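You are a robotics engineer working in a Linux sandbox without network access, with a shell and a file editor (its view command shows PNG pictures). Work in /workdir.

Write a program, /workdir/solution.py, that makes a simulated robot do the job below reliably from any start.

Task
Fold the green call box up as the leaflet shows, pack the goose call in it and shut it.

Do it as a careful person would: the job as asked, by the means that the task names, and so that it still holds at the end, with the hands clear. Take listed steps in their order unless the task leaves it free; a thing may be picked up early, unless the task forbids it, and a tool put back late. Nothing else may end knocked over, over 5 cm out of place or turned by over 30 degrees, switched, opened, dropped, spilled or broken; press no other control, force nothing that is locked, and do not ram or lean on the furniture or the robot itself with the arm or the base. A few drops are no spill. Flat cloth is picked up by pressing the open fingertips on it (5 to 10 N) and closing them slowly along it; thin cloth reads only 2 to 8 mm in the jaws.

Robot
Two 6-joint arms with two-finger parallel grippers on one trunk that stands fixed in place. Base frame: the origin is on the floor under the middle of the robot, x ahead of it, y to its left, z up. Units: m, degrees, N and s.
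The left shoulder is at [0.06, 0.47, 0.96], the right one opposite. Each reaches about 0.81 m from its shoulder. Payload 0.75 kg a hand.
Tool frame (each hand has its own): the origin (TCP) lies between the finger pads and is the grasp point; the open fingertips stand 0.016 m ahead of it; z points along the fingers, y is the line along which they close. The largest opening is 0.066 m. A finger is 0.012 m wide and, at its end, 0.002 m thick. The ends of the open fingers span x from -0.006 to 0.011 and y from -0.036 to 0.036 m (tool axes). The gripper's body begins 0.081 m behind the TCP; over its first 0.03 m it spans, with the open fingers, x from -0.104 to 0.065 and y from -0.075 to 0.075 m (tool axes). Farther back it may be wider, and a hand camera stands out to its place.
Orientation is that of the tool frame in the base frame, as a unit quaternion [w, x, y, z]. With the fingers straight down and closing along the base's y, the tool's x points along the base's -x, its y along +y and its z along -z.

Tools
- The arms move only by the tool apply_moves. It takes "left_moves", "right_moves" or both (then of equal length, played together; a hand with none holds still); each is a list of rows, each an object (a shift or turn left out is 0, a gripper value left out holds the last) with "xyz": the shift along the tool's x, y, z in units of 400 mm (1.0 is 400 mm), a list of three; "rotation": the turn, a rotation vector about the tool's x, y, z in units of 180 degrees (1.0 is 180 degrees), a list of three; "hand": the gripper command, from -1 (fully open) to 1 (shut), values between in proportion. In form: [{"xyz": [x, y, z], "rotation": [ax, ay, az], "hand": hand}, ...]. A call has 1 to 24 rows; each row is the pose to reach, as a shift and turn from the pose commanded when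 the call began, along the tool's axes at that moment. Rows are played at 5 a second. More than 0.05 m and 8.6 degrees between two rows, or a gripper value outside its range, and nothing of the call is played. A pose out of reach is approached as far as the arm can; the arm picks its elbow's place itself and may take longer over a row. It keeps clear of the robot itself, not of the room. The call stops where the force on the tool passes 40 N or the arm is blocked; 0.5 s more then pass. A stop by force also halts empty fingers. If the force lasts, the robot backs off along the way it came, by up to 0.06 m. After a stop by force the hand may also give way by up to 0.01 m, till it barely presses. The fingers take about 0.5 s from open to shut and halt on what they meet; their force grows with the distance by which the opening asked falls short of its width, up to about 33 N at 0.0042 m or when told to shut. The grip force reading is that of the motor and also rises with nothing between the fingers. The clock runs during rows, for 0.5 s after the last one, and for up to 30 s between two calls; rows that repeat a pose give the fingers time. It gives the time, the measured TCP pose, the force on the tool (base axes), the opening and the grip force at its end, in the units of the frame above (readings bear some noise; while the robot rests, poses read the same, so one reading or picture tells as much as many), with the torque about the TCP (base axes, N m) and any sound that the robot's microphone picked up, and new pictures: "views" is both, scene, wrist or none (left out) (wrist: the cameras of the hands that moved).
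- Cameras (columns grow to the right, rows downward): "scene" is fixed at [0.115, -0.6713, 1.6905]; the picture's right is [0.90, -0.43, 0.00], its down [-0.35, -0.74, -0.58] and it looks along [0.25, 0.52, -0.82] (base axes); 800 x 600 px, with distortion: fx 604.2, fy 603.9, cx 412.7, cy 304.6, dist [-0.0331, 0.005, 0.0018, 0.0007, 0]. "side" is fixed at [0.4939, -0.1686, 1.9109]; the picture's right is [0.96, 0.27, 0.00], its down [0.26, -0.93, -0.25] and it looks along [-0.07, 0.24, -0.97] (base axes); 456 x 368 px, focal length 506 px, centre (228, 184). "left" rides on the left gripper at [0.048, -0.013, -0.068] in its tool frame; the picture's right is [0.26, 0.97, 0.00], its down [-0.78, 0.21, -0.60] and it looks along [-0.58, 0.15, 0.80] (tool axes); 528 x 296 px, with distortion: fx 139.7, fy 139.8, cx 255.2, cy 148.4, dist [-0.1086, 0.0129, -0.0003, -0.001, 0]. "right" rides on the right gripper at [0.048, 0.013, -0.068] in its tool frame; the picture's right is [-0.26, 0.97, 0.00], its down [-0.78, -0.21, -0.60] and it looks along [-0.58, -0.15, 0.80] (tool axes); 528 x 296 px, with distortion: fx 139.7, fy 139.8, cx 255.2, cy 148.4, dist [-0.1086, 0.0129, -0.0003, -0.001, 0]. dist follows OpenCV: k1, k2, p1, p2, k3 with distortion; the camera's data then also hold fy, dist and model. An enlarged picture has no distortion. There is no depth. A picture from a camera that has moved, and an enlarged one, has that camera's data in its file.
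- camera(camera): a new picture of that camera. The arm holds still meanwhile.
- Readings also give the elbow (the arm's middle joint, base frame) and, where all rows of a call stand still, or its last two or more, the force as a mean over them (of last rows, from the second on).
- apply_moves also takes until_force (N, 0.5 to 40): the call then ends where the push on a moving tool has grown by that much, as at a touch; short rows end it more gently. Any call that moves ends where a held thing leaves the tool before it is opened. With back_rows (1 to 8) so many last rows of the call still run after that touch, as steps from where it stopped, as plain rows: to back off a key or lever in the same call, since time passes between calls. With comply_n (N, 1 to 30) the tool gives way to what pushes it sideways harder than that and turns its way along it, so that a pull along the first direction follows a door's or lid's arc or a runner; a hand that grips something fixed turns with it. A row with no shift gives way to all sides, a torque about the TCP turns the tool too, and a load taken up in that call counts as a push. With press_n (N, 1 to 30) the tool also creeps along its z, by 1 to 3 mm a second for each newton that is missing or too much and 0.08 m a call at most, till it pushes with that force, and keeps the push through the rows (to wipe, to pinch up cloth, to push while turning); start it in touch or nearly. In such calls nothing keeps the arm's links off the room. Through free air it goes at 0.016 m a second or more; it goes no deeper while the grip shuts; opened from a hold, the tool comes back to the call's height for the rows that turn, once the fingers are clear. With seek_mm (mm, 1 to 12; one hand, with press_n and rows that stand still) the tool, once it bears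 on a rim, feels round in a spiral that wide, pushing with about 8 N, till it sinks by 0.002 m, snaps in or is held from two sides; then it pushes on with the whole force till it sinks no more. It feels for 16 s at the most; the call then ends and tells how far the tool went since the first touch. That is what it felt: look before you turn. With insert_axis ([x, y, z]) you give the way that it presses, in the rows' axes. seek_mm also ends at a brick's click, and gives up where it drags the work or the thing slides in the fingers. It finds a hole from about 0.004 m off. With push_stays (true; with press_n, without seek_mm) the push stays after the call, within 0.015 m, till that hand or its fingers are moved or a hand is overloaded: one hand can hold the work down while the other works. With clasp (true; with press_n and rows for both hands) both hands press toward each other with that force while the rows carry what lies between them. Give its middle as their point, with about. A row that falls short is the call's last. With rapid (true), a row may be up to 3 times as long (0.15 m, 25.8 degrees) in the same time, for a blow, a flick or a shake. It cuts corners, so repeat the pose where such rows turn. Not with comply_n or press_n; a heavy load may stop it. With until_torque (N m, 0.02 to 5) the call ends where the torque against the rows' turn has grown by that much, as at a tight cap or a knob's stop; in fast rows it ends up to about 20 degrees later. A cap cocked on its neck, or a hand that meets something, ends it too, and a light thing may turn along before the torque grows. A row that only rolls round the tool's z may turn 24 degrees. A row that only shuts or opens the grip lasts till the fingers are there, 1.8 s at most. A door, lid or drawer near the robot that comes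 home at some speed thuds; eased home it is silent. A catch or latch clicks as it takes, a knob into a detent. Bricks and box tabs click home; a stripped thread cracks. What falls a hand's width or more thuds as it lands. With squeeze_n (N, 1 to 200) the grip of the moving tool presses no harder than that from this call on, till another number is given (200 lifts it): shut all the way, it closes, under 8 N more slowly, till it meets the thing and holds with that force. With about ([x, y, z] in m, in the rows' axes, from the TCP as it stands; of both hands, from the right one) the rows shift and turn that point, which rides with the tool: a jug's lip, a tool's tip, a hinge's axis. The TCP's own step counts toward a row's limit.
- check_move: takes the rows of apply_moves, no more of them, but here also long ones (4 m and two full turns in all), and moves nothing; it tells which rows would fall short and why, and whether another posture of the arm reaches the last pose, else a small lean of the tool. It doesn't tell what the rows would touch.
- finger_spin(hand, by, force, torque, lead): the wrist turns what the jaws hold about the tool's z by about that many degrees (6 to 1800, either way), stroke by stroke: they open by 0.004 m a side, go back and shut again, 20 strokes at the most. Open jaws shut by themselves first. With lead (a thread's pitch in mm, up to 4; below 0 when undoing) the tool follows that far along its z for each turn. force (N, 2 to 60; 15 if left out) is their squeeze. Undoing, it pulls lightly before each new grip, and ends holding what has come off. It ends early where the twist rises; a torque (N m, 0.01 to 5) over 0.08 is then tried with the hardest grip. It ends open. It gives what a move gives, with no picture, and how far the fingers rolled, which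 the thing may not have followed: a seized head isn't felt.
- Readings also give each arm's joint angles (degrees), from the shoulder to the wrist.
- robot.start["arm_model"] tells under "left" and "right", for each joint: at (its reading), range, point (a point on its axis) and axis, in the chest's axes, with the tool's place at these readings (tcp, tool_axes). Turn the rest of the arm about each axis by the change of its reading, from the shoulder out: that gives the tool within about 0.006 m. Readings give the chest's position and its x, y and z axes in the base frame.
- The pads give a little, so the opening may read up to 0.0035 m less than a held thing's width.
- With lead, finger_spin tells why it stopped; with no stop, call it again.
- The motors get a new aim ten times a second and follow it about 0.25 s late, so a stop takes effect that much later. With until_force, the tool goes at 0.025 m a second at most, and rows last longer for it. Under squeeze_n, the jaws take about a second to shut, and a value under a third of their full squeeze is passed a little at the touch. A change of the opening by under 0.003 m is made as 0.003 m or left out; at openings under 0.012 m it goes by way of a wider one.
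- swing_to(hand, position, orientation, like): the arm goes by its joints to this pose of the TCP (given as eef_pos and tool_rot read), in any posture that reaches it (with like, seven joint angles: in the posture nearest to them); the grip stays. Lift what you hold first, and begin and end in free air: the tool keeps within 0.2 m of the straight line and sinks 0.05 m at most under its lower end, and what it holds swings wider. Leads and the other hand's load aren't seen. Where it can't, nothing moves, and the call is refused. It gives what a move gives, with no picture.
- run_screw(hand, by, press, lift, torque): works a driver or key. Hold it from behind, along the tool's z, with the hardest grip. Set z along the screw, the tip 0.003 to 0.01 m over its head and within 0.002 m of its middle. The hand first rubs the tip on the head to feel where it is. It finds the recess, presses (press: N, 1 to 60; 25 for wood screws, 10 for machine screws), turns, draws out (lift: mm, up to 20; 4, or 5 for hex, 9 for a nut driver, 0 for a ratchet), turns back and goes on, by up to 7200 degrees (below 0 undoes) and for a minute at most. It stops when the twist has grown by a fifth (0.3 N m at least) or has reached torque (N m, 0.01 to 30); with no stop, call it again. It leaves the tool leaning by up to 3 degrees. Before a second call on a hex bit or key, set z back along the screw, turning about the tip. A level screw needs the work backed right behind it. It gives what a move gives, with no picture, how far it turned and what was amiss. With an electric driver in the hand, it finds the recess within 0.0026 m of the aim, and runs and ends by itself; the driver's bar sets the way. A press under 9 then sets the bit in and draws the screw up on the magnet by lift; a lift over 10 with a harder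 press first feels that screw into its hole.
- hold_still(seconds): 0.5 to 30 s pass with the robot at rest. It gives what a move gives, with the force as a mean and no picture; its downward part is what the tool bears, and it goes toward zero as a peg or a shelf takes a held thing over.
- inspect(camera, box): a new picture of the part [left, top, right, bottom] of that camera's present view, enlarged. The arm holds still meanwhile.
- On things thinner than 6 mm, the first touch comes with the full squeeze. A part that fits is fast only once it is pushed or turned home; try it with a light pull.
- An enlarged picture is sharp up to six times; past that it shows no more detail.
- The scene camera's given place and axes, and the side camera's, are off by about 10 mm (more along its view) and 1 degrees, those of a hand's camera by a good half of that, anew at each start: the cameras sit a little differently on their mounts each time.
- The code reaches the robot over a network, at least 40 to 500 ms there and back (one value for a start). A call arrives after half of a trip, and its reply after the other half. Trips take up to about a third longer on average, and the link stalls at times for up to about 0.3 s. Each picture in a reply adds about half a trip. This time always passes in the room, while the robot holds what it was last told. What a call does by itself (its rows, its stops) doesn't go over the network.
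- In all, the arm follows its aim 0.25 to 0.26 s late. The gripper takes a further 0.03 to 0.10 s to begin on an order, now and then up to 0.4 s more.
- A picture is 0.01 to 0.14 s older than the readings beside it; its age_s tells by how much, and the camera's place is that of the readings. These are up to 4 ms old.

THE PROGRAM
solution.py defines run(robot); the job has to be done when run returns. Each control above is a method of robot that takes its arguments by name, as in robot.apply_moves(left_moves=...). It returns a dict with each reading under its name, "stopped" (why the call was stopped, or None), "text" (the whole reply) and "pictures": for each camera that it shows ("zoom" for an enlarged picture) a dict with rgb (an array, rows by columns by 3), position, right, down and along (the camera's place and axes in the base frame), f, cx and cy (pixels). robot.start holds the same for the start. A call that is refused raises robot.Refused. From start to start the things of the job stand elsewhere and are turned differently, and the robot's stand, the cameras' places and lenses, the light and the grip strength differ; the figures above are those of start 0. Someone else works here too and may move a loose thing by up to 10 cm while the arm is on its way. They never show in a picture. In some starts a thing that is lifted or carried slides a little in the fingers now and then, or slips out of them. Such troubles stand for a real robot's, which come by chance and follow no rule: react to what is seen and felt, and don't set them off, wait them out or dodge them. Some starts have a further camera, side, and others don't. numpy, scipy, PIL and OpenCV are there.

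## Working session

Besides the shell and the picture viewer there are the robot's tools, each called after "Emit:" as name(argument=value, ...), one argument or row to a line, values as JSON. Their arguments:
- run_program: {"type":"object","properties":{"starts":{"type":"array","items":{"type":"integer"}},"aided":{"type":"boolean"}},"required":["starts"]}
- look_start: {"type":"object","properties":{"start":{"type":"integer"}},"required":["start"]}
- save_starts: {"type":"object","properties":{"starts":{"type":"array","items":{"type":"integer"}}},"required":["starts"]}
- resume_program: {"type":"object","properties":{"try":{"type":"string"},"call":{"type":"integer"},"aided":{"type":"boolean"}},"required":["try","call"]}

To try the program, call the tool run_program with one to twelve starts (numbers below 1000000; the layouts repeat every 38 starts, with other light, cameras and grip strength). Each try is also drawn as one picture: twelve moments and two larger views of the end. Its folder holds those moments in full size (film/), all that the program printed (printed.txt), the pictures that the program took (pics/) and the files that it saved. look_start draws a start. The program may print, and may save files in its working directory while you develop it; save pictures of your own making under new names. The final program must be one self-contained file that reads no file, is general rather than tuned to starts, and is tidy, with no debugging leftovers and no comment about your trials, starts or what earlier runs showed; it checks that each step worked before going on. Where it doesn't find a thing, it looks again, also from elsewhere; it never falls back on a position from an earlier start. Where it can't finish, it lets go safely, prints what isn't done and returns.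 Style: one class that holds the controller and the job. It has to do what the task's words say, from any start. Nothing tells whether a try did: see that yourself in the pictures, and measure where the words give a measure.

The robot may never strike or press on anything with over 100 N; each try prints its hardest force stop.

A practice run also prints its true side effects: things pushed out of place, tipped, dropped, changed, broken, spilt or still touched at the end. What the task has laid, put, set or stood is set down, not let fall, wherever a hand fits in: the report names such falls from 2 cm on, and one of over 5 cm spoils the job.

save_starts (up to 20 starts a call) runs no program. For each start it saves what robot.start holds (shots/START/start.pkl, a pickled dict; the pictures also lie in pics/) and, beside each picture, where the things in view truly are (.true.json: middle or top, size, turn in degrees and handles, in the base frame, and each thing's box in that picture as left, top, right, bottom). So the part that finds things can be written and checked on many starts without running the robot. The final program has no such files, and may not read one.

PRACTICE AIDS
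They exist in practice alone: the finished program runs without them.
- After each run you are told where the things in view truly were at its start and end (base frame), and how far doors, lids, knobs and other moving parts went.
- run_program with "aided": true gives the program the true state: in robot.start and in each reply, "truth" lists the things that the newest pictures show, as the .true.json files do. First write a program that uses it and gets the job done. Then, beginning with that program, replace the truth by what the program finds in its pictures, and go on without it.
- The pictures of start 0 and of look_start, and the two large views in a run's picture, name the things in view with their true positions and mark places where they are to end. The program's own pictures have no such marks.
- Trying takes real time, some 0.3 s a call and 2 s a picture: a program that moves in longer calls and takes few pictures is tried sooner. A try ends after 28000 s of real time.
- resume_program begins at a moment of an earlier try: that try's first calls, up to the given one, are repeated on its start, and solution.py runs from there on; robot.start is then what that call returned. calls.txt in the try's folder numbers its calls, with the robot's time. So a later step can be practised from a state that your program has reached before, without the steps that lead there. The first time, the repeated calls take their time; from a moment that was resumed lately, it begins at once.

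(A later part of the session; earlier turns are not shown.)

```bash
cd /workdir && ls src dev && wc -l src/*.py && cat src/a_head.py src/b_card.py
```

```text
dev:
cal1.py
cal2.py
cal3.py
cal4.py
cal5.py
ctl.py
dbg.py
deck.py
dry.py
e1.py
e2.py
e3.py
e4.py
e5.py
e6.py
e7.py
e8.py
fr1.py
geo.py
hook.py
jl.py
kin.py
lay.py
lay2.py
lib.py
lib0.py
mk.py
mont.py
o.sh
rect.py
rect2.py
s1.py
s2.py
s3.py
s4.py
s5.py
s6.py
s7.py
s8.py
sil.py
stiff.py
stiff2.py
t1.py
tile.py
top.py
vis0.py

src:
a_head.py
b_card.py
b_eyes.py
c_ctl.py
d_look.py
e_fold.py
f_sides.py
g_lid.py
  147 src/a_head.py
  109 src/b_card.py
  226 src/b_eyes.py
  170 src/c_ctl.py
   79 src/d_look.py
  141 src/e_fold.py
  107 src/f_sides.py
  184 src/g_lid.py
 1163 total
"""Fold the green call box, pack the goose call in it and shut it.

Lengths are in mm, angles in degrees, forces in N. The box frame has its origin on the table under the middle of the
base, u toward the lid, v to the left and w up. Hand poses in it are written for the left hand and mirrored for the
right, so that a positive v always means the hand's own side.
"""
from collections import namedtuple

import cv2
import numpy as np
from scipy.ndimage import map_coordinates
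from scipy.optimize import least_squares
from scipy.spatial.transform import Rotation

HANDS = ('left', 'right')
SIDE = {'left': 1, 'right': -1}
OTHER = {'left': 'right', 'right': 'left'}
OPEN = 66.0
TABLE = 740.0

# The arm: shoulder, links, joint limits and joint stiffness (N m per radian).
SHOULDER = {h: np.array([60.0, 470.0 * SIDE[h], 960.0]) for h in HANDS}
UPPER_ARM, FOREARM, WRIST = np.array([59.55, 0.0, 300.0]), 300.0, 199.7
TOOL_AT_ZERO = np.array([[0, 0, 1.0], [0, 1, 0], [-1, 0, 0]])
LIMITS = np.array([[-175, -104, 2, -175, -105, -175], [175, 70, 178, 175, 126, 175]])
STIFFNESS = np.array([80.0, 210.0, 250.0, 70.0, 170.0, 50.0])
# How far a joint rests from its aim after moving up (first row) or down; shoulder and elbow per N m of weight.
TRAIL = np.array([[-0.1, 0.02, 0.02, -0.3, -0.4, -0.25], [0.12, 0.225, 0.3, 0.3, 0.1, 0.25]])
DOWN = np.diag([-1.0, 1.0, -1.0])

Pose = namedtuple('Pose', 'p R gap push')


class Trouble(Exception):
    """A step of the job could not be done."""


def cosd(a):
    return np.cos(np.radians(a))


def sind(a):
    return np.sin(np.radians(a))


def unit(v):
    return np.asarray(v, float) / np.linalg.norm(v)


def wrap(a, period=360):
    return (a + period / 2) % period - period / 2


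def rx(a):
    return np.array([[1, 0, 0], [0, cosd(a), -sind(a)], [0, sind(a), cosd(a)]])


def ry(a):
    return np.array([[cosd(a), 0, sind(a)], [0, 1, 0], [-sind(a), 0, cosd(a)]])


def rz(a):
    return np.array([[cosd(a), -sind(a), 0], [sind(a), cosd(a), 0], [0, 0, 1]])


def turn_by(vector):
    return Rotation.from_rotvec(vector, degrees=True).as_matrix()


def turn_of(R):
    return Rotation.from_matrix(R).as_rotvec(degrees=True)


def aim(roll=0, out=0, back=0):
    """A tool pointing down, rolled about the vertical, leant out to its own side and then back toward the lid."""
    return ry(back) @ rx(-out) @ rz(roll) @ DOWN


def aside(hand):
    """A pose clear of the work and of the cameras' view of it."""
    return Pose(np.array([340, 380 * SIDE[hand], 960.0]), DOWN, OPEN, np.zeros(3))


def blend(a, b, t):
    return Pose(a.p + t * (b.p - a.p), a.R @ turn_by(t * turn_of(a.R.T @ b.R)), a.gap + t * (b.gap - a.gap),
                a.push + t * (b.push - a.push))


def linkage(hand, q):
    """The TCP, the tool's axes, and a point on and the direction of every joint axis."""
    s, shoulder = -SIDE[hand], SHOULDER[hand]
    upper = rz(s * q[0]) @ ry(q[1])
    fore = upper @ ry(q[2] - 90)
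    tool = fore @ rx(s * q[3]) @ ry(q[4])
    elbow = shoulder + upper @ UPPER_ARM
    wrist = elbow + FOREARM * fore[:, 0]
    points = np.array([shoulder, shoulder, elbow, wrist, wrist, wrist])
    axes = np.array([[0, 0, s], upper[:, 1], upper[:, 1], s * fore[:, 0], tool[:, 1], s * tool[:, 0]])
    return wrist + WRIST * tool[:, 0], tool @ rx(s * q[5]) @ TOOL_AT_ZERO, points, axes


def forward(hand, q):
    return linkage(hand, q)[:2]


def jacobian(hand, q):
    """The TCP's shift per radian of each joint."""
    p, _, points, axes = linkage(hand, q)
    return np.cross(axes, p - points).T


def inverse(hand, p, R, near=None):
    """The joint angles that reach a pose with the elbow up, or None: nearest to `near`, else with the wrist down."""
    s, length = -SIDE[hand], np.linalg.norm(UPPER_ARM)
    wrist = p - WRIST * R[:, 2] - SHOULDER[hand]
    waist, out, far = np.degrees(np.arctan2(wrist[1], wrist[0])), np.hypot(*wrist[:2]), np.linalg.norm(wrist)
    if not 100 < far < length + FOREARM - 0.1:
        return None
    rise = np.degrees(np.arctan2(wrist[2], out) + np.arccos((length**2 + far**2 - FOREARM**2) / (2 * length * far)))
    shoulder = 90 - rise - np.degrees(np.arctan2(UPPER_ARM[0], UPPER_ARM[2]))
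    dip = np.degrees(np.arctan2(length * sind(rise) - wrist[2], out - length * cosd(rise)))
    M = (rz(waist) @ ry(dip)).T @ R @ TOOL_AT_ZERO.T
    found = []
    for g in (1, -1):
        last = [s * np.arctan2(g * M[1, 0], -g * M[2, 0]), g * np.arccos(np.clip(M[0, 0], -1, 1)),
                s * np.arctan2(g * M[0, 1], g * M[0, 2])]
        found.append(np.r_[s * waist, shoulder, dip - shoulder + 90, np.degrees(last)])
    if near is None:
        return found[0]
    return min((near + wrap(q - near) for q in found), key=lambda q: np.abs(q - near).sum())


def trail(hand, q, way):
    """How far the joints come to rest from their aim, given the way (+1, -1 or 0) each has last moved."""
    p, R, (shoulder, _, elbow, wrist, *_), _ = linkage(hand, q)
    out = unit(np.r_[(wrist - shoulder)[:2], 0])
    masses = [(0.8, shoulder + 0.7 * (elbow - shoulder)), (0.32, elbow + 0.35 * (wrist - elbow)),
              (0.41, elbow + 0.88 * (wrist - elbow)), (0.12, wrist + 50 * R[:, 2]), (0.85, p + R @ [-18, 0, -95])]
    load = np.ones(6)
    load[1] = 0.00981 * sum(m * (x - shoulder) @ out for m, x in masses)
    load[2] = 0.00981 * sum(m * (x - elbow) @ out for m, x in masses[1:])
    return load * (TRAIL[0] + TRAIL[1] + way * (TRAIL[0] - TRAIL[1])) / 2


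def strain(hand, q, push):
    """How far the joints' aims must lead for the tool to push with a force."""
    return np.degrees(jacobian(hand, q).T @ push / 1000 / STIFFNESS)


def both_ways(half):
    return half + [(u, -v) for u, v in half[::-1]]


def blank():
    """The panels of the flat blank, parents first: parent, a point on the crease, the way it folds up from, outline."""
    ear = [(54, 95), (110, 95), (108.5, 117), (95.5, 141.8), (54, 141.8)]
    flap = [(212.1, 82), (244, 82), (252.5, 80.3), (259.6, 75.6), (264.3, 68.5), (266, 60)]
    wing = [(114.5, 86.9), (116, 93), (120.5, 104), (128, 115), (141, 127), (156.5, 138.3), (187, 138.3), (204.5, 86.9)]
    panels = {'base': (None, None, None, both_ways([(-51.5, 98.3), (51.5, 98.3)])),
              'front': ('base', (-51.5, 0), (-1, 0), both_ways([(-102, 0), (-105, 7), (-112, 10), (-112, 95), (-51.5, 95)])),
              'back': ('base', (51.5, 0), (1, 0), both_ways([(51.5, 95), (112.6, 95)])),
              'lid': ('back', (112.6, 0), (1, 0), both_ways([(112.6, 86.9), (212.1, 86.9)])),
              'flap': ('lid', (212.1, 0), (1, 0), both_ways(flap))}
    for hand, s in SIDE.items():
        for name, parent, v, outline in (
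                ('front ear', 'front', 95, [(-u, v) for u, v in ear]), ('back ear', 'back', 95, ear),
                ('outer', 'base', 98.3, [(-52.7, 98.3), (-52.7, 159.3), (52.7, 159.3), (52.7, 98.3)]),
                ('top', hand + ' outer', 159.3, [(-48.5, 159.3), (-48.3, 166.1), (48.3, 166.1), (48.5, 159.3)]),
                ('inner', hand + ' top', 166.1, [(-48.3, 166.1), (-45.6, 224.3), (-10, 224.3), (-9, 227.9), (9, 227.9),
                                                 (10, 224.3), (45.6, 224.3), (48.3, 166.1)]),
                ('wing', 'lid', 86.9, wing)):
            panels[hand + ' ' + name] = (parent, (0, s * v), (0, s), [(u, s * v) for u, v in outline])
    return panels


def rim(outline):
    """Points 6 mm apart round an outline, the direction of the outline at each, and whether it is a corner."""
    points = []
    for a, b in zip(np.array(outline, float), np.roll(outline, -1, axis=0)):
        count = int(np.ceil(np.linalg.norm(b - a) / 6))
        points += [[*(a + (b - a) * k / count), 0, *unit(b - a), 0, k == 0] for k in range(count)]
    return np.array(points)


PANELS = blank()
RIMS = [rim(outline) for *_, outline in PANELS.values()]
RIM, OWNER = np.vstack(RIMS), np.repeat(np.arange(len(RIMS)), [len(r) for r in RIMS])
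OUTLINE = RIM[:, :2]
# A state of the box: the place and turn of its base, and the angle of every crease.
FLAT = dict.fromkeys(['x', 'y', 'z', 'yaw', 'pitch', 'roll', *list(PANELS)[1:]], 0.0)
AFLOAT = dict(x=30, y=30, z=30, yaw=8, pitch=6, roll=6)  # how far the box may seem off to an uncalibrated camera
GAZES = ((0, 55, 0, 240), (-80, 50, 0, 220), (-60, 25, -25, 240), (0, 20, -30, 200), (60, 25, -20, 240), (80, 40, 10, 220),
         (0, 30, 22, 260), (0, 15, 0, 150))


def placement(box):
    return np.array([box['x'], box['y'], box['z']]), rz(box['yaw']) @ ry(box['pitch']) @ rx(box['roll'])


def folded(box):
    """The rim points of all panels in a state: their places in the card's middle plane, directions and normals."""
    p, R = placement(box)
    frames = {'base': (p + 1.5 * R[:, 2], R)}
    for name, (parent, crease, way, _) in list(PANELS.items())[1:]:
        (p, R), crease = frames[parent], np.array([*crease, 0])
        turned = R @ (ry(-way[0] * box[name]) if way[0] else rx(way[1] * box[name]))
        frames[name] = (p + (R - turned) @ crease, turned)
    p, R = (np.array(part)[OWNER] for part in zip(*frames.values()))
    return p + np.einsum('nij,nj->ni', R, RIM[:, :3]), np.einsum('nij,nj->ni', R, RIM[:, 3:6]), R[:, :, 2]


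PINS = [(u, s * v) for u, v in ((80, 115), (-80, 115), (20, 135), (15, 190), (170, 110), (175, 65), (238, 45),
                                (-85, 65), (80, 65)) for s in (1, -1)]
DECK = 250  # the fingertips keep this far ahead of the robot
PARK = np.array([580, -265, TABLE + 16])  # where the call waits
AJAR = -8  # the lid is held this far past upright while its wings and flap are folded
FRONT, BACK, WALL, LID, FLAP = -1, 1, 61.0, 99.5, 54.0


def moment(angle):
    """The moment (N mm) of a long crease that is bent this far for the first time."""
    return 480 * np.radians(min(angle, 14 + 0.43 * (angle - 14)))


def along(end, angle):
    """The direction up the front or back wall, and its inward normal, when it is folded by an angle."""
    return np.array([end * cosd(angle), 0, sind(angle)]), np.array([-end * sind(angle), 0, cosd(angle)])


def on_wall(end, radius, angle, v=0.0):
    """A place on the outer face of the front or back wall."""
    up, inward = along(end, angle)
    return [end * 51.5, v, 1.5] + radius * up - 1.5 * inward


def across(angle):
    """The direction along a panel of the side flap that has turned by an angle, and its inward normal."""
    return np.array([0, cosd(angle), sind(angle)]), np.array([0, -sind(angle), cosd(angle)])


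def on_inner_wall(outer, inner, radius):
    """A place on the face of the inner wall that lay on the table, when the two walls have turned by these angles."""
    crease = [0, 98.3, 1.5] + WALL * across(outer)[0] + 6.8 * across((outer + inner) / 2)[0]
    return crease + radius * across(inner)[0] - 1.5 * across(inner)[1]


def on_lid(lid, length, inside=0.0, v=0.0):
    """A place this far up the lid and inside its middle plane, when the lid is shut by an angle."""
    up, inward = along(BACK, 90 + lid)
    return [51.5, v, 1.5 + WALL] + length * up + inside * inward


def on_flap(lid, flap, radius):
    """A place on the outer face of the tuck flap."""
    up, inward = along(BACK, 90 + lid + flap)
    return on_lid(lid, LID) + radius * up - 1.5 * inward
```

```bash
cd /workdir && cat src/c_ctl.py src/d_look.py src/e_fold.py
```

```text
class BoxPacker:
    """The controller of both arms and the job."""

    def __init__(self, robot):
        self.robot = robot
        self.reply = robot.start
        self.offset = {h: np.zeros(6) for h in HANDS}
        self.way = {h: np.zeros(6) for h in HANDS}
        self.command = {h: self.reading(h) for h in HANDS}
        self.goal = {h: Pose(*self.reading(h), OPEN, np.zeros(3)) for h in HANDS}
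        self.box = {**FLAT, 'x': 350, 'y': 60, 'z': TABLE}
        self.mount = {}
        for camera, picture in robot.start['pictures'].items():
            view, (p, R) = view_of(picture), self.reading(camera) if camera in HANDS else (np.zeros(3), np.eye(3))
            self.mount[camera] = R.T @ (view.p - p), R.T @ view.R

    @property
    def origin(self):
        return np.array([self.box['x'], self.box['y'], TABLE])

    @property
    def yaw(self):
        return self.box['yaw']

    def expect(self, place, yaw):
        self.box.update(x=place[0], y=place[1], yaw=yaw)

    # ---------------------------------------------------------------- the arms

    def call(self, name, **arguments):
        reply = getattr(self.robot, name)(**arguments)
        if 'left_eef_pos' in reply:
            self.reply = reply
        return reply

    def reading(self, hand):
        w, *xyz = self.reply[hand + '_tool_rot']
        return 1000 * np.array(self.reply[hand + '_eef_pos']), Rotation.from_quat(xyz + [w]).as_matrix()

    def joints(self, hand):
        """The six joint readings, refined by the finer reading of the TCP."""
        q = np.delete(np.array(self.reply[hand + '_joint angles'], float), 2)
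        J = np.radians(jacobian(hand, q))
        return q + J.T @ np.linalg.solve(J @ J.T + 2 * np.eye(3), self.reading(hand)[0] - forward(hand, q)[0])

    def pose(self, hand):
        """Where the tool truly is, as far as the calibration tells."""
        return Pose(*forward(hand, self.joints(hand) + self.offset[hand]), self.goal[hand].gap, np.zeros(3))

    def gap(self, hand):
        return 1000 * self.reply[hand + '_finger_gap']

    def move(self, step=45, turn=8, firm=False, **arguments):
        """Lead one hand or both through lists of poses, in rows of at most `step` and `turn`; False if stopped."""
        routes = {h: arguments.pop(h) for h in HANDS if h in arguments}
        paths = {h: [self.goal[h]] for h in routes}
        for i in range(max(map(len, routes.values()))):
            legs = {h: (paths[h][-1], route[min(i, len(route) - 1)]) for h, route in routes.items()}
            size = max(max(np.linalg.norm(b.p - a.p) / step, np.linalg.norm(turn_of(a.R.T @ b.R)) / turn)
                       for a, b in legs.values())
            count = max(1, int(np.ceil(size - 1e-6)))
            for h, (a, b) in legs.items():
                paths[h] += [blend(a, b, (k + 1) / count) for k in range(count)]
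        return self.play({h: self.aims(h, path, firm) for h, path in paths.items()}, **arguments)

    def aims(self, hand, path, firm=False):
        """For each pose after the first, the pose to command so that the soft joints get there.

        With `firm` the push is a least value: the elbow's friction is always taken to work against it.
        """
        q, way, held, rows = self.joints(hand), self.way[hand], None, []
        for pose in path:
            q = inverse(hand, pose.p, pose.R, q + self.offset[hand])
            if q is None:
                raise Trouble('the %s arm cannot reach its work' % hand)
            q = q - self.offset[hand]
            lead = strain(hand, q, pose.push)
            target = q + lead
            if held is None:
                held = target
                continue
            moved = np.abs(target - held) > 0.06
            way, held = np.where(moved, np.sign(target - held), way), np.where(moved, target, held)
            if firm and abs(lead[2]) > 0.1:
                way[2] = np.sign(lead[2])
            rows.append((Pose(*forward(hand, target - trail(hand, q, way)), pose.gap, pose.push), pose, way))
        return rows

    def play(self, rows, **options):
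        """Send rows of (command, goal, way), split to the size and number that a call takes."""
        steps = {h: [] for h in rows}
        last = {h: Pose(*self.command[h], self.goal[h].gap, np.zeros(3)) for h in rows}
        for row in zip(*rows.values()):
            size = max(max(np.linalg.norm(r[0].p - last[h].p) / 49.5,
                           np.linalg.norm(turn_of(last[h].R.T @ r[0].R)) / 8.55) for h, r in zip(rows, row))
            count = max(1, int(np.ceil(size)))
            for h, r in zip(rows, row):
                steps[h] += [(blend(last[h], r[0], (k + 1) / count), r[1], r[2]) for k in range(count)]
                last[h] = r[0]
        total = max(map(len, steps.values()))
        for first in range(0, total, 24):
            moves = {}
            for h in steps:
                part, (p, R) = steps[h][first:first + 24], self.command[h]
                moves[h + '_moves'] = [dict(xyz=(R.T @ (c.p - p) / 400).tolist(),
                                            rotation=(turn_of(R.T @ c.R) / 180).tolist(),
                                            hand=float(np.clip(1 - 2 * c.gap / OPEN, -1, 1))) for c, _, _ in part]
                self.command[h], self.goal[h], self.way[h] = part[-1][0][:2], part[-1][1], part[-1][2]
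            reply = self.call('apply_moves', **moves, **options)
            if reply['stopped'] or 'out of reach' in reply['text']:
                for h in HANDS if reply['stopped'] else steps:
                    self.take_over(h)
                return False
        return True

    def steer(self, hand, poses, step=8):
        """Go from pose to pose, learning on the way the sideways force that the soft waist joint has to make up for."""
        extra = np.zeros(3)
        for pose in poses:
            route = {hand: [pose._replace(push=pose.push + extra)]}
            self.move(step=step, **route) or self.move(step=step, **route)
            lever = jacobian(hand, self.joints(hand))[:, 0]
            lag = lever @ (pose.p - self.pose(hand).p) / (lever @ lever)
            extra += 900 * STIFFNESS[0] * lag * lever / (lever @ lever)
            extra *= min(1, 8 / np.linalg.norm(extra))

    def travel(self, **poses):
        """Take hands through free air by their joints, to the posture with the wrist bent downward."""
        ends = {h: inverse(h, pose.p, pose.R) for h, pose in poses.items()}
        if any(q is None for q in ends.values()):
            raise Trouble('an arm cannot reach its work')
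        starts = {h: self.joints(h) + self.offset[h] for h in poses}
        count = 1
        while True:
            paths = {h: [Pose(*forward(h, starts[h] + k / count * (ends[h] - starts[h])), pose.gap, np.zeros(3))
                         for k in range(count + 1)] for h, pose in poses.items()}
            size = max(max(np.linalg.norm(b.p - a.p) / 47, np.linalg.norm(turn_of(a.R.T @ b.R)) / 8.3,
                           np.abs(ends[h] - starts[h]).max() / count / 12)
                       for h, path in paths.items() for a, b in zip(path, path[1:]))
            if size <= 1:
                return self.play({h: self.aims(h, path) for h, path in paths.items()})
            count = max(count + 1, int(count * size))

    def take_over(self, hand):
        """Command the pose that keeps the hand where it is: rows count from the commanded pose, which a stop hides."""
        q, self.goal[hand], self.way[hand] = self.joints(hand), self.pose(hand), np.zeros(6)
        p, R = self.command[hand] = forward(hand, q - trail(hand, q, 0))
        self.call('swing_to', hand=hand, position=(p / 1000).tolist(),
                  orientation=np.roll(Rotation.from_matrix(R).as_quat(), 1).tolist())

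    def wait(self, seconds):
        self.call('hold_still', seconds=seconds)

    def tip(self, hand, point, R, gap=0.0, finger=0, push=(0, 0, 0), depth=0.0):
        """The pose that puts a fingertip (+1 or -1 along the tool's y, 0 between them) at a point of the box frame.

        With `depth` the place that far up the fingers goes there instead.
        """
        mirror = np.diag([1.0, SIDE[hand], 1.0])
        axes = rz(self.yaw) @ mirror
        tcp = np.asarray(point, float) - R @ [2.5, finger * gap / 2, 16 - depth]
        return Pose(self.origin + axes @ tcp, axes @ R @ mirror, float(gap), axes @ np.asarray(push, float))

    def shifted(self, hand, by, gap=None):
        """The hand's goal, moved in the box frame and with no push."""
        goal = self.goal[hand]
        by = rz(self.yaw) @ np.multiply(by, [1, SIDE[hand], 1])
        return Pose(goal.p + by, goal.R, goal.gap if gap is None else gap, np.zeros(3))

    # ---------------------------------------------------------------- the cameras

    def view(self, camera):
        """A new picture, placed where the calibration says that the camera is."""
        view = view_of(self.call('camera', camera=camera)['pictures'][camera])
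        p, R = mounted(camera, self.mount[camera], self.joints(camera) + self.offset[camera] if camera in HANDS else None)
        return view._replace(p=p, R=R)

    def gaze(self, hand, target, roll=0, out=35, back=0, distance=220):
        """The pose in which a hand, and so its camera, points at a place on the table."""
        mirror = np.diag([1.0, SIDE[hand], 1.0])
        R = mirror @ aim(roll, out, back) @ mirror
        return Pose(np.r_[target[:2], TABLE] - distance * R[:, 2], R, OPEN, np.zeros(3))

    def find_blank(self):
        """Search the whole table for the flat blank."""
        for out, back, distance in ((30, -10, 330), (45, -20, 350), (20, 0, 330)):
            self.travel(**{h: self.gaze(h, (370, 50 + 110 * SIDE[h]), 0, out, back, distance) for h in HANDS})
            views = [self.view(camera) for camera in self.mount]
            for first in views:
                box = search([first], {**FLAT, 'x': 350, 'y': 60, 'z': TABLE}, 260, 180)
                fits = [fit([view], search([view], box, 70, 8), AFLOAT) for view in views]
                seen = [state for state, agreed, _ in fits if agreed > 0.8]
                if len(seen) >= 2:
                    return {**box, **{name: np.median([state[name] for state in seen]) for name in 'xy'}}
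        raise Trouble('the flat blank is not to be seen')

    def calibrate(self):
        """Learn the joints' offsets and the cameras' places from many views of the flat blank."""
        for _ in range(3):
            box, shots = self.find_blank(), []
            middle = placement(box)[0] + rz(box['yaw']) @ [60, 0, 0]

            def shoot(camera):
                view = self.view(camera)
                seen, agreed, _ = fit([view], search([view], box, 60, 8), AFLOAT)
                if agreed > 0.8:
                    shots.append((camera, self.joints(camera) if camera in HANDS else None, view, edges(view, seen, 2)))

            for hand in HANDS:
                target = np.clip(middle[0], 340, 400), SIDE[hand] * np.clip(SIDE[hand] * middle[1], -40, 150)
                self.travel(**{OTHER[hand]: aside(OTHER[hand])})
                for gaze in GAZES:
                    self.travel(**{hand: self.gaze(hand, target, *gaze)})
                    shoot(hand)
            self.travel(right=aside('right'))
            for camera in self.mount.keys() - HANDS:
                shoot(camera)
            views = {h: [view for camera, _, view, _ in shots if camera == h] for h in HANDS}
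            if min(map(len, views.values())) < 4:
                continue
            self.mount.update({h: on_fingers(views[h], self.mount[h]) for h in HANDS})
            box, offset, mount, spread = adjust(box, shots, self.offset, self.mount)
            if spread < 2:
                self.box, self.offset, self.mount = box, offset, mount
                self.goal = {h: self.pose(h) for h in HANDS}
                return
        raise Trouble('the cameras and the arms do not agree')

    def survey(self):
        """Pictures from all cameras, with both hands held off to the sides and aimed at the box."""
        points = folded(self.box)[0]
        middle = (points.min(axis=0) + points.max(axis=0)) / 2
        target = np.clip(middle[:2], (330, -60), (430, 160))
        self.travel(**{h: self.gaze(h, target + (0, 25 * SIDE[h]), 0, 45, -5, 300) for h in HANDS})
        return [self.view(camera) for camera in self.mount]

    def look(self, **unsure):
        """Find the box again, and the angles of its creases: those named may be so far from what is expected."""
        loose = {'x': 12, 'y': 12, 'yaw': 5, **{name: unsure.get(name.replace(' ', '_'), 4) for name in list(PANELS)[1:]}}
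        views = self.survey()
        for span, turn in ((30, 12), (130, 40)):
            box = settle(views, search(views, self.box, span, turn), {n: a for n, a in loose.items() if a > 4})
            box, agreed, self.sure = fit(views, box, loose)
            if agreed > 0.7:
                self.box = box
                return agreed
        return 0

    # ---------------------------------------------------------------- turning the flat blank

    def pin(self, hand, origin, yaw, place, height, push=(0, 0, 0)):
        """The shut fingertips over a place of the blank, when that lies at this origin and yaw."""
        p = origin + rz(yaw) @ [*place, height]
        R = ry(np.clip((340 - p[0]) / 10, -15, 10)) @ rx(-18 * SIDE[hand]) @ DOWN
        return Pose(p - R @ [2.5, 0, 16], R, 0.0, np.asarray(push, float))

    def drag(self, origin, yaw):
        """Slide the blank toward an origin and yaw under one fingertip of each hand, as far as one stroke goes."""
        def extent(angle):
            return (OUTLINE @ rz(angle)[0, :2]).max()

        limit = max(560, self.origin[0] + extent(self.yaw) - 20)
        path = [(self.origin, self.yaw)]
        for t in np.linspace(0, 1, 21)[1:]:
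            o, a = self.origin + t * (origin - self.origin), self.yaw + t * (yaw - self.yaw)
            path.append((np.r_[max(min(o[0], limit - extent(a)), min(path[-1][0][0] + 15, 270)), o[1:]], a))

        def strokes(hand, place):
            for i, (o, a) in enumerate(path):
                pose = self.pin(hand, o, a, place, 3)
                wrist = pose.p - WRIST * pose.R[:, 2] - SHOULDER[hand]
                if pose.p[0] < DECK or not 250 < np.linalg.norm(wrist) < 575:
                    return i
            return len(path)

        def merit(pair):
            count = min(reach[h][place] for h, place in zip(HANDS, pair))
            apart = [rz(a)[:2, :2] @ np.subtract(*pair) for _, a in path[:count]]
            count = next((i for i, d in enumerate(apart) if d[1] < 60 or np.hypot(*d) < 220), count)
            return count, np.hypot(*np.subtract(*pair))

        reach = {h: {place: strokes(h, place) for place in PINS} for h in HANDS}
        pair = max(((a, b) for a in PINS for b in PINS), key=merit)
        path, places = path[:merit(pair)[0]], dict(zip(HANDS, pair))
        if len(path) < 2:
            raise Trouble('the blank lies where the hands cannot turn it')
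        self.travel(**{h: self.pin(h, *path[0], places[h], 70) for h in HANDS})
        self.move(**{h: [self.pin(h, *path[0], places[h], 12)] for h in HANDS})
        routes = {}
        for h in HANDS:
            track = [self.pin(h, *stage, places[h], 3, (0, 0, -8)) for stage in path]
            routes[h] = [blend(self.goal[h], track[0], 0.7), track[0], track[0]]
            for a, b in zip(track, track[1:]):
                routes[h].append(b._replace(push=b.push + 3.5 * unit(b.p - a.p + 1e-9)))
            routes[h] += [track[-1], self.pin(h, *path[-1], places[h], 15), self.pin(h, *path[-1], places[h], 80)]
        self.move(step=25, **routes)
        self.expect(*path[-1])

    # ---------------------------------------------------------------- the front and back walls

    def blade(self, end, point, gap, lean=45, push=(0, 0, 0)):
        """The lower fingertip of the hand that works at this end of the box, leaning away from it."""
        return self.tip('left' if end == BACK else 'right', point, aim(-90 * end, 0, lean * end), gap, 1, push)

    def miss(self, hand):
        """How far the hand stands from its goal, in the box frame."""
        return rz(self.yaw).T @ (self.pose(hand).p - self.goal[hand].p) * [1, SIDE[hand], 1]

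    def get_under(self, end, length, force, v=0.0):
        """Bring the lower fingertip under the card's edge at one end of the flat blank.

        The fingertip is too blunt to slide under, so it first raises the edge by friction until a crease takes a set.
        """
        hand, out = 'left' if end == BACK else 'right', np.array([end, 0, 0])
        edge = on_wall(end, length, 0, v) + [0, 0, 1.6]

        def touch(gone, inward=0, down=0, up=0):
            return self.blade(end, edge + gone * out + [0, 0, up], OPEN, 53, [-end * inward, 0, -down])

        self.move(**{hand: [touch(12, up=8)]})
        for attempt in range(8):
            self.move(step=3, **{hand: [touch(8, 0, 3), touch(8, 0, 3), touch(-3, 2, 3), touch(-3, 2, 3)]})
            push = force * (1 + attempt % 3 / 6)
            route = [touch(0, f, down) for f, down in ((push / 2, 7), (push, 7), (push, 4), (push, 2))]
            for a in np.r_[np.array([0, 1.5, 3]) * WALL / length, 5:33:3]:
                up, inward = along(end, a)
                place = on_wall(end, length - a * (length - WALL) / 800, a, v) + 1.6 * inward
                route.append(self.blade(end, place, OPEN, 53, inward * moment(a) / length - push * up))
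            self.move(firm=True, step=12, **{hand: route})
            self.move(**{hand: [self.shifted(hand, 12 * out), touch(12, up=12)]})
            self.move(step=4, **{hand: [touch(9), touch(-8, 0, 0), touch(-8, 0, 0)]})
            if end * self.miss(hand)[0] < 4:
                return
        raise Trouble('no fingertip gets under the blank')

    def bend(self, end, angle, radius, gap=0, lean=50, v=22, share=1.0):
        return self.blade(end, on_wall(end, radius, angle, -end * v), gap, lean,
                          along(end, angle)[1] * share * moment(angle) / radius)

    def holder(self, end, height, force=0):
        """Both fingertips of the hand that works at this end, spread over the middle of the base."""
        return self.tip('left' if end == BACK else 'right', (5 * end, -22 * end, height), aim(0, 0, 35 * end), 60,
                        push=(0, 0, -force))

    def loosen_flap(self):
        self.travel(left=self.blade(BACK, (280, 0, 70), OPEN, 53), right=self.holder(FRONT, 70))
        self.move(right=[self.holder(FRONT, 15)])
        self.move(step=4, right=[self.holder(FRONT, 6, 12)])
        self.get_under(BACK, WALL + LID + FLAP, 4)
        self.move(left=[self.blade(BACK, (282, 0, 5), OPEN, 53), self.blade(BACK, (282, 0, 90), OPEN, 53)],
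                  right=[self.holder(FRONT, 12), self.holder(FRONT, 90)])

    def fold_front(self):
        self.travel(right=self.blade(FRONT, (-135, 22, 70), OPEN, 53))
        self.travel(left=self.holder(BACK, 70))
        self.move(left=[self.holder(BACK, 15)])
        self.move(step=4, left=[self.holder(BACK, 6, 12)])
        self.get_under(FRONT, WALL - 0.5, 13, 22)
        self.mark('under')
        route = [self.blade(FRONT, on_wall(FRONT, WALL, a, 22) + [9, 0, -7.5], 55 - a / 3, 55 - a / 3,
                            along(FRONT, a)[1] * moment(a) / WALL) for a in (15, 23, 31)]
        self.move(right=route)
        for angles in ((40, 50, 60), (70, 80, 90), (100, 110, 120), (128, 134, 140)):
            self.move(right=[self.bend(FRONT, a, 44, 25, min(40 + a / 10, 52)) for a in angles])
        self.move(right=[self.bend(FRONT, 140, 44, 0, 52)], left=[self.holder(BACK, 12), self.shifted('left', (60, 0, 90))])

    def fold_back(self):
        def lid(a):
            up, inward = along(BACK, 1.66 * a)
            return self.blade(BACK, on_wall(BACK, WALL, a) + 92 * up, OPEN, 45, inward * moment(a) / 150)

        self.travel(left=self.blade(BACK, (285, 0, 70), OPEN))
        self.move(step=15, left=[self.blade(BACK, (u, 0, w), OPEN) for u, w in ((285, 12), (280, 2.5))])
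        self.move(step=8, left=[self.blade(BACK, (254, 0, 2.5), OPEN)])
        self.move(left=[self.blade(BACK, (238, 0, 60), OPEN), lid(25)], step=15)
        self.move(left=[lid(a) for a in range(32, 65, 8)], step=15)
        self.move(left=[lid(a) for a in (52, 40, 30)] + [self.blade(BACK, (235, 0, 150), OPEN),
                        self.blade(BACK, (240, -22, 100), 0, 50), self.blade(BACK, (235, -22, 25), 0, 50)], step=25)
        self.mark('lid')
        self.move(left=[self.blade(BACK, (110, -22, 25), 0, 50)], step=15)
        self.move(left=[self.bend(BACK, a, 53) for a in (*range(50, 125, 10), 128, 135, 142)])
        self.mark('both')
        self.wait(30)
        angles = range(135, 60, -10)
        self.move(left=[self.bend(BACK, a, 53, share=max(0, a - 90) / 60) for a in angles],
                  right=[self.bend(FRONT, a, 44, 0, 52, share=max(0, a - 90) / 60) for a in angles])
        self.move(left=[self.shifted('left', (60, 0, 20))], right=[self.shifted('right', (-40, 0, 40))])
        self.box.update({'front': 88, 'back': 83, 'lid': -15, **{h + ear: a for h in HANDS for ear, a in ((' front ear', -13), (' back ear', -4))}})
```

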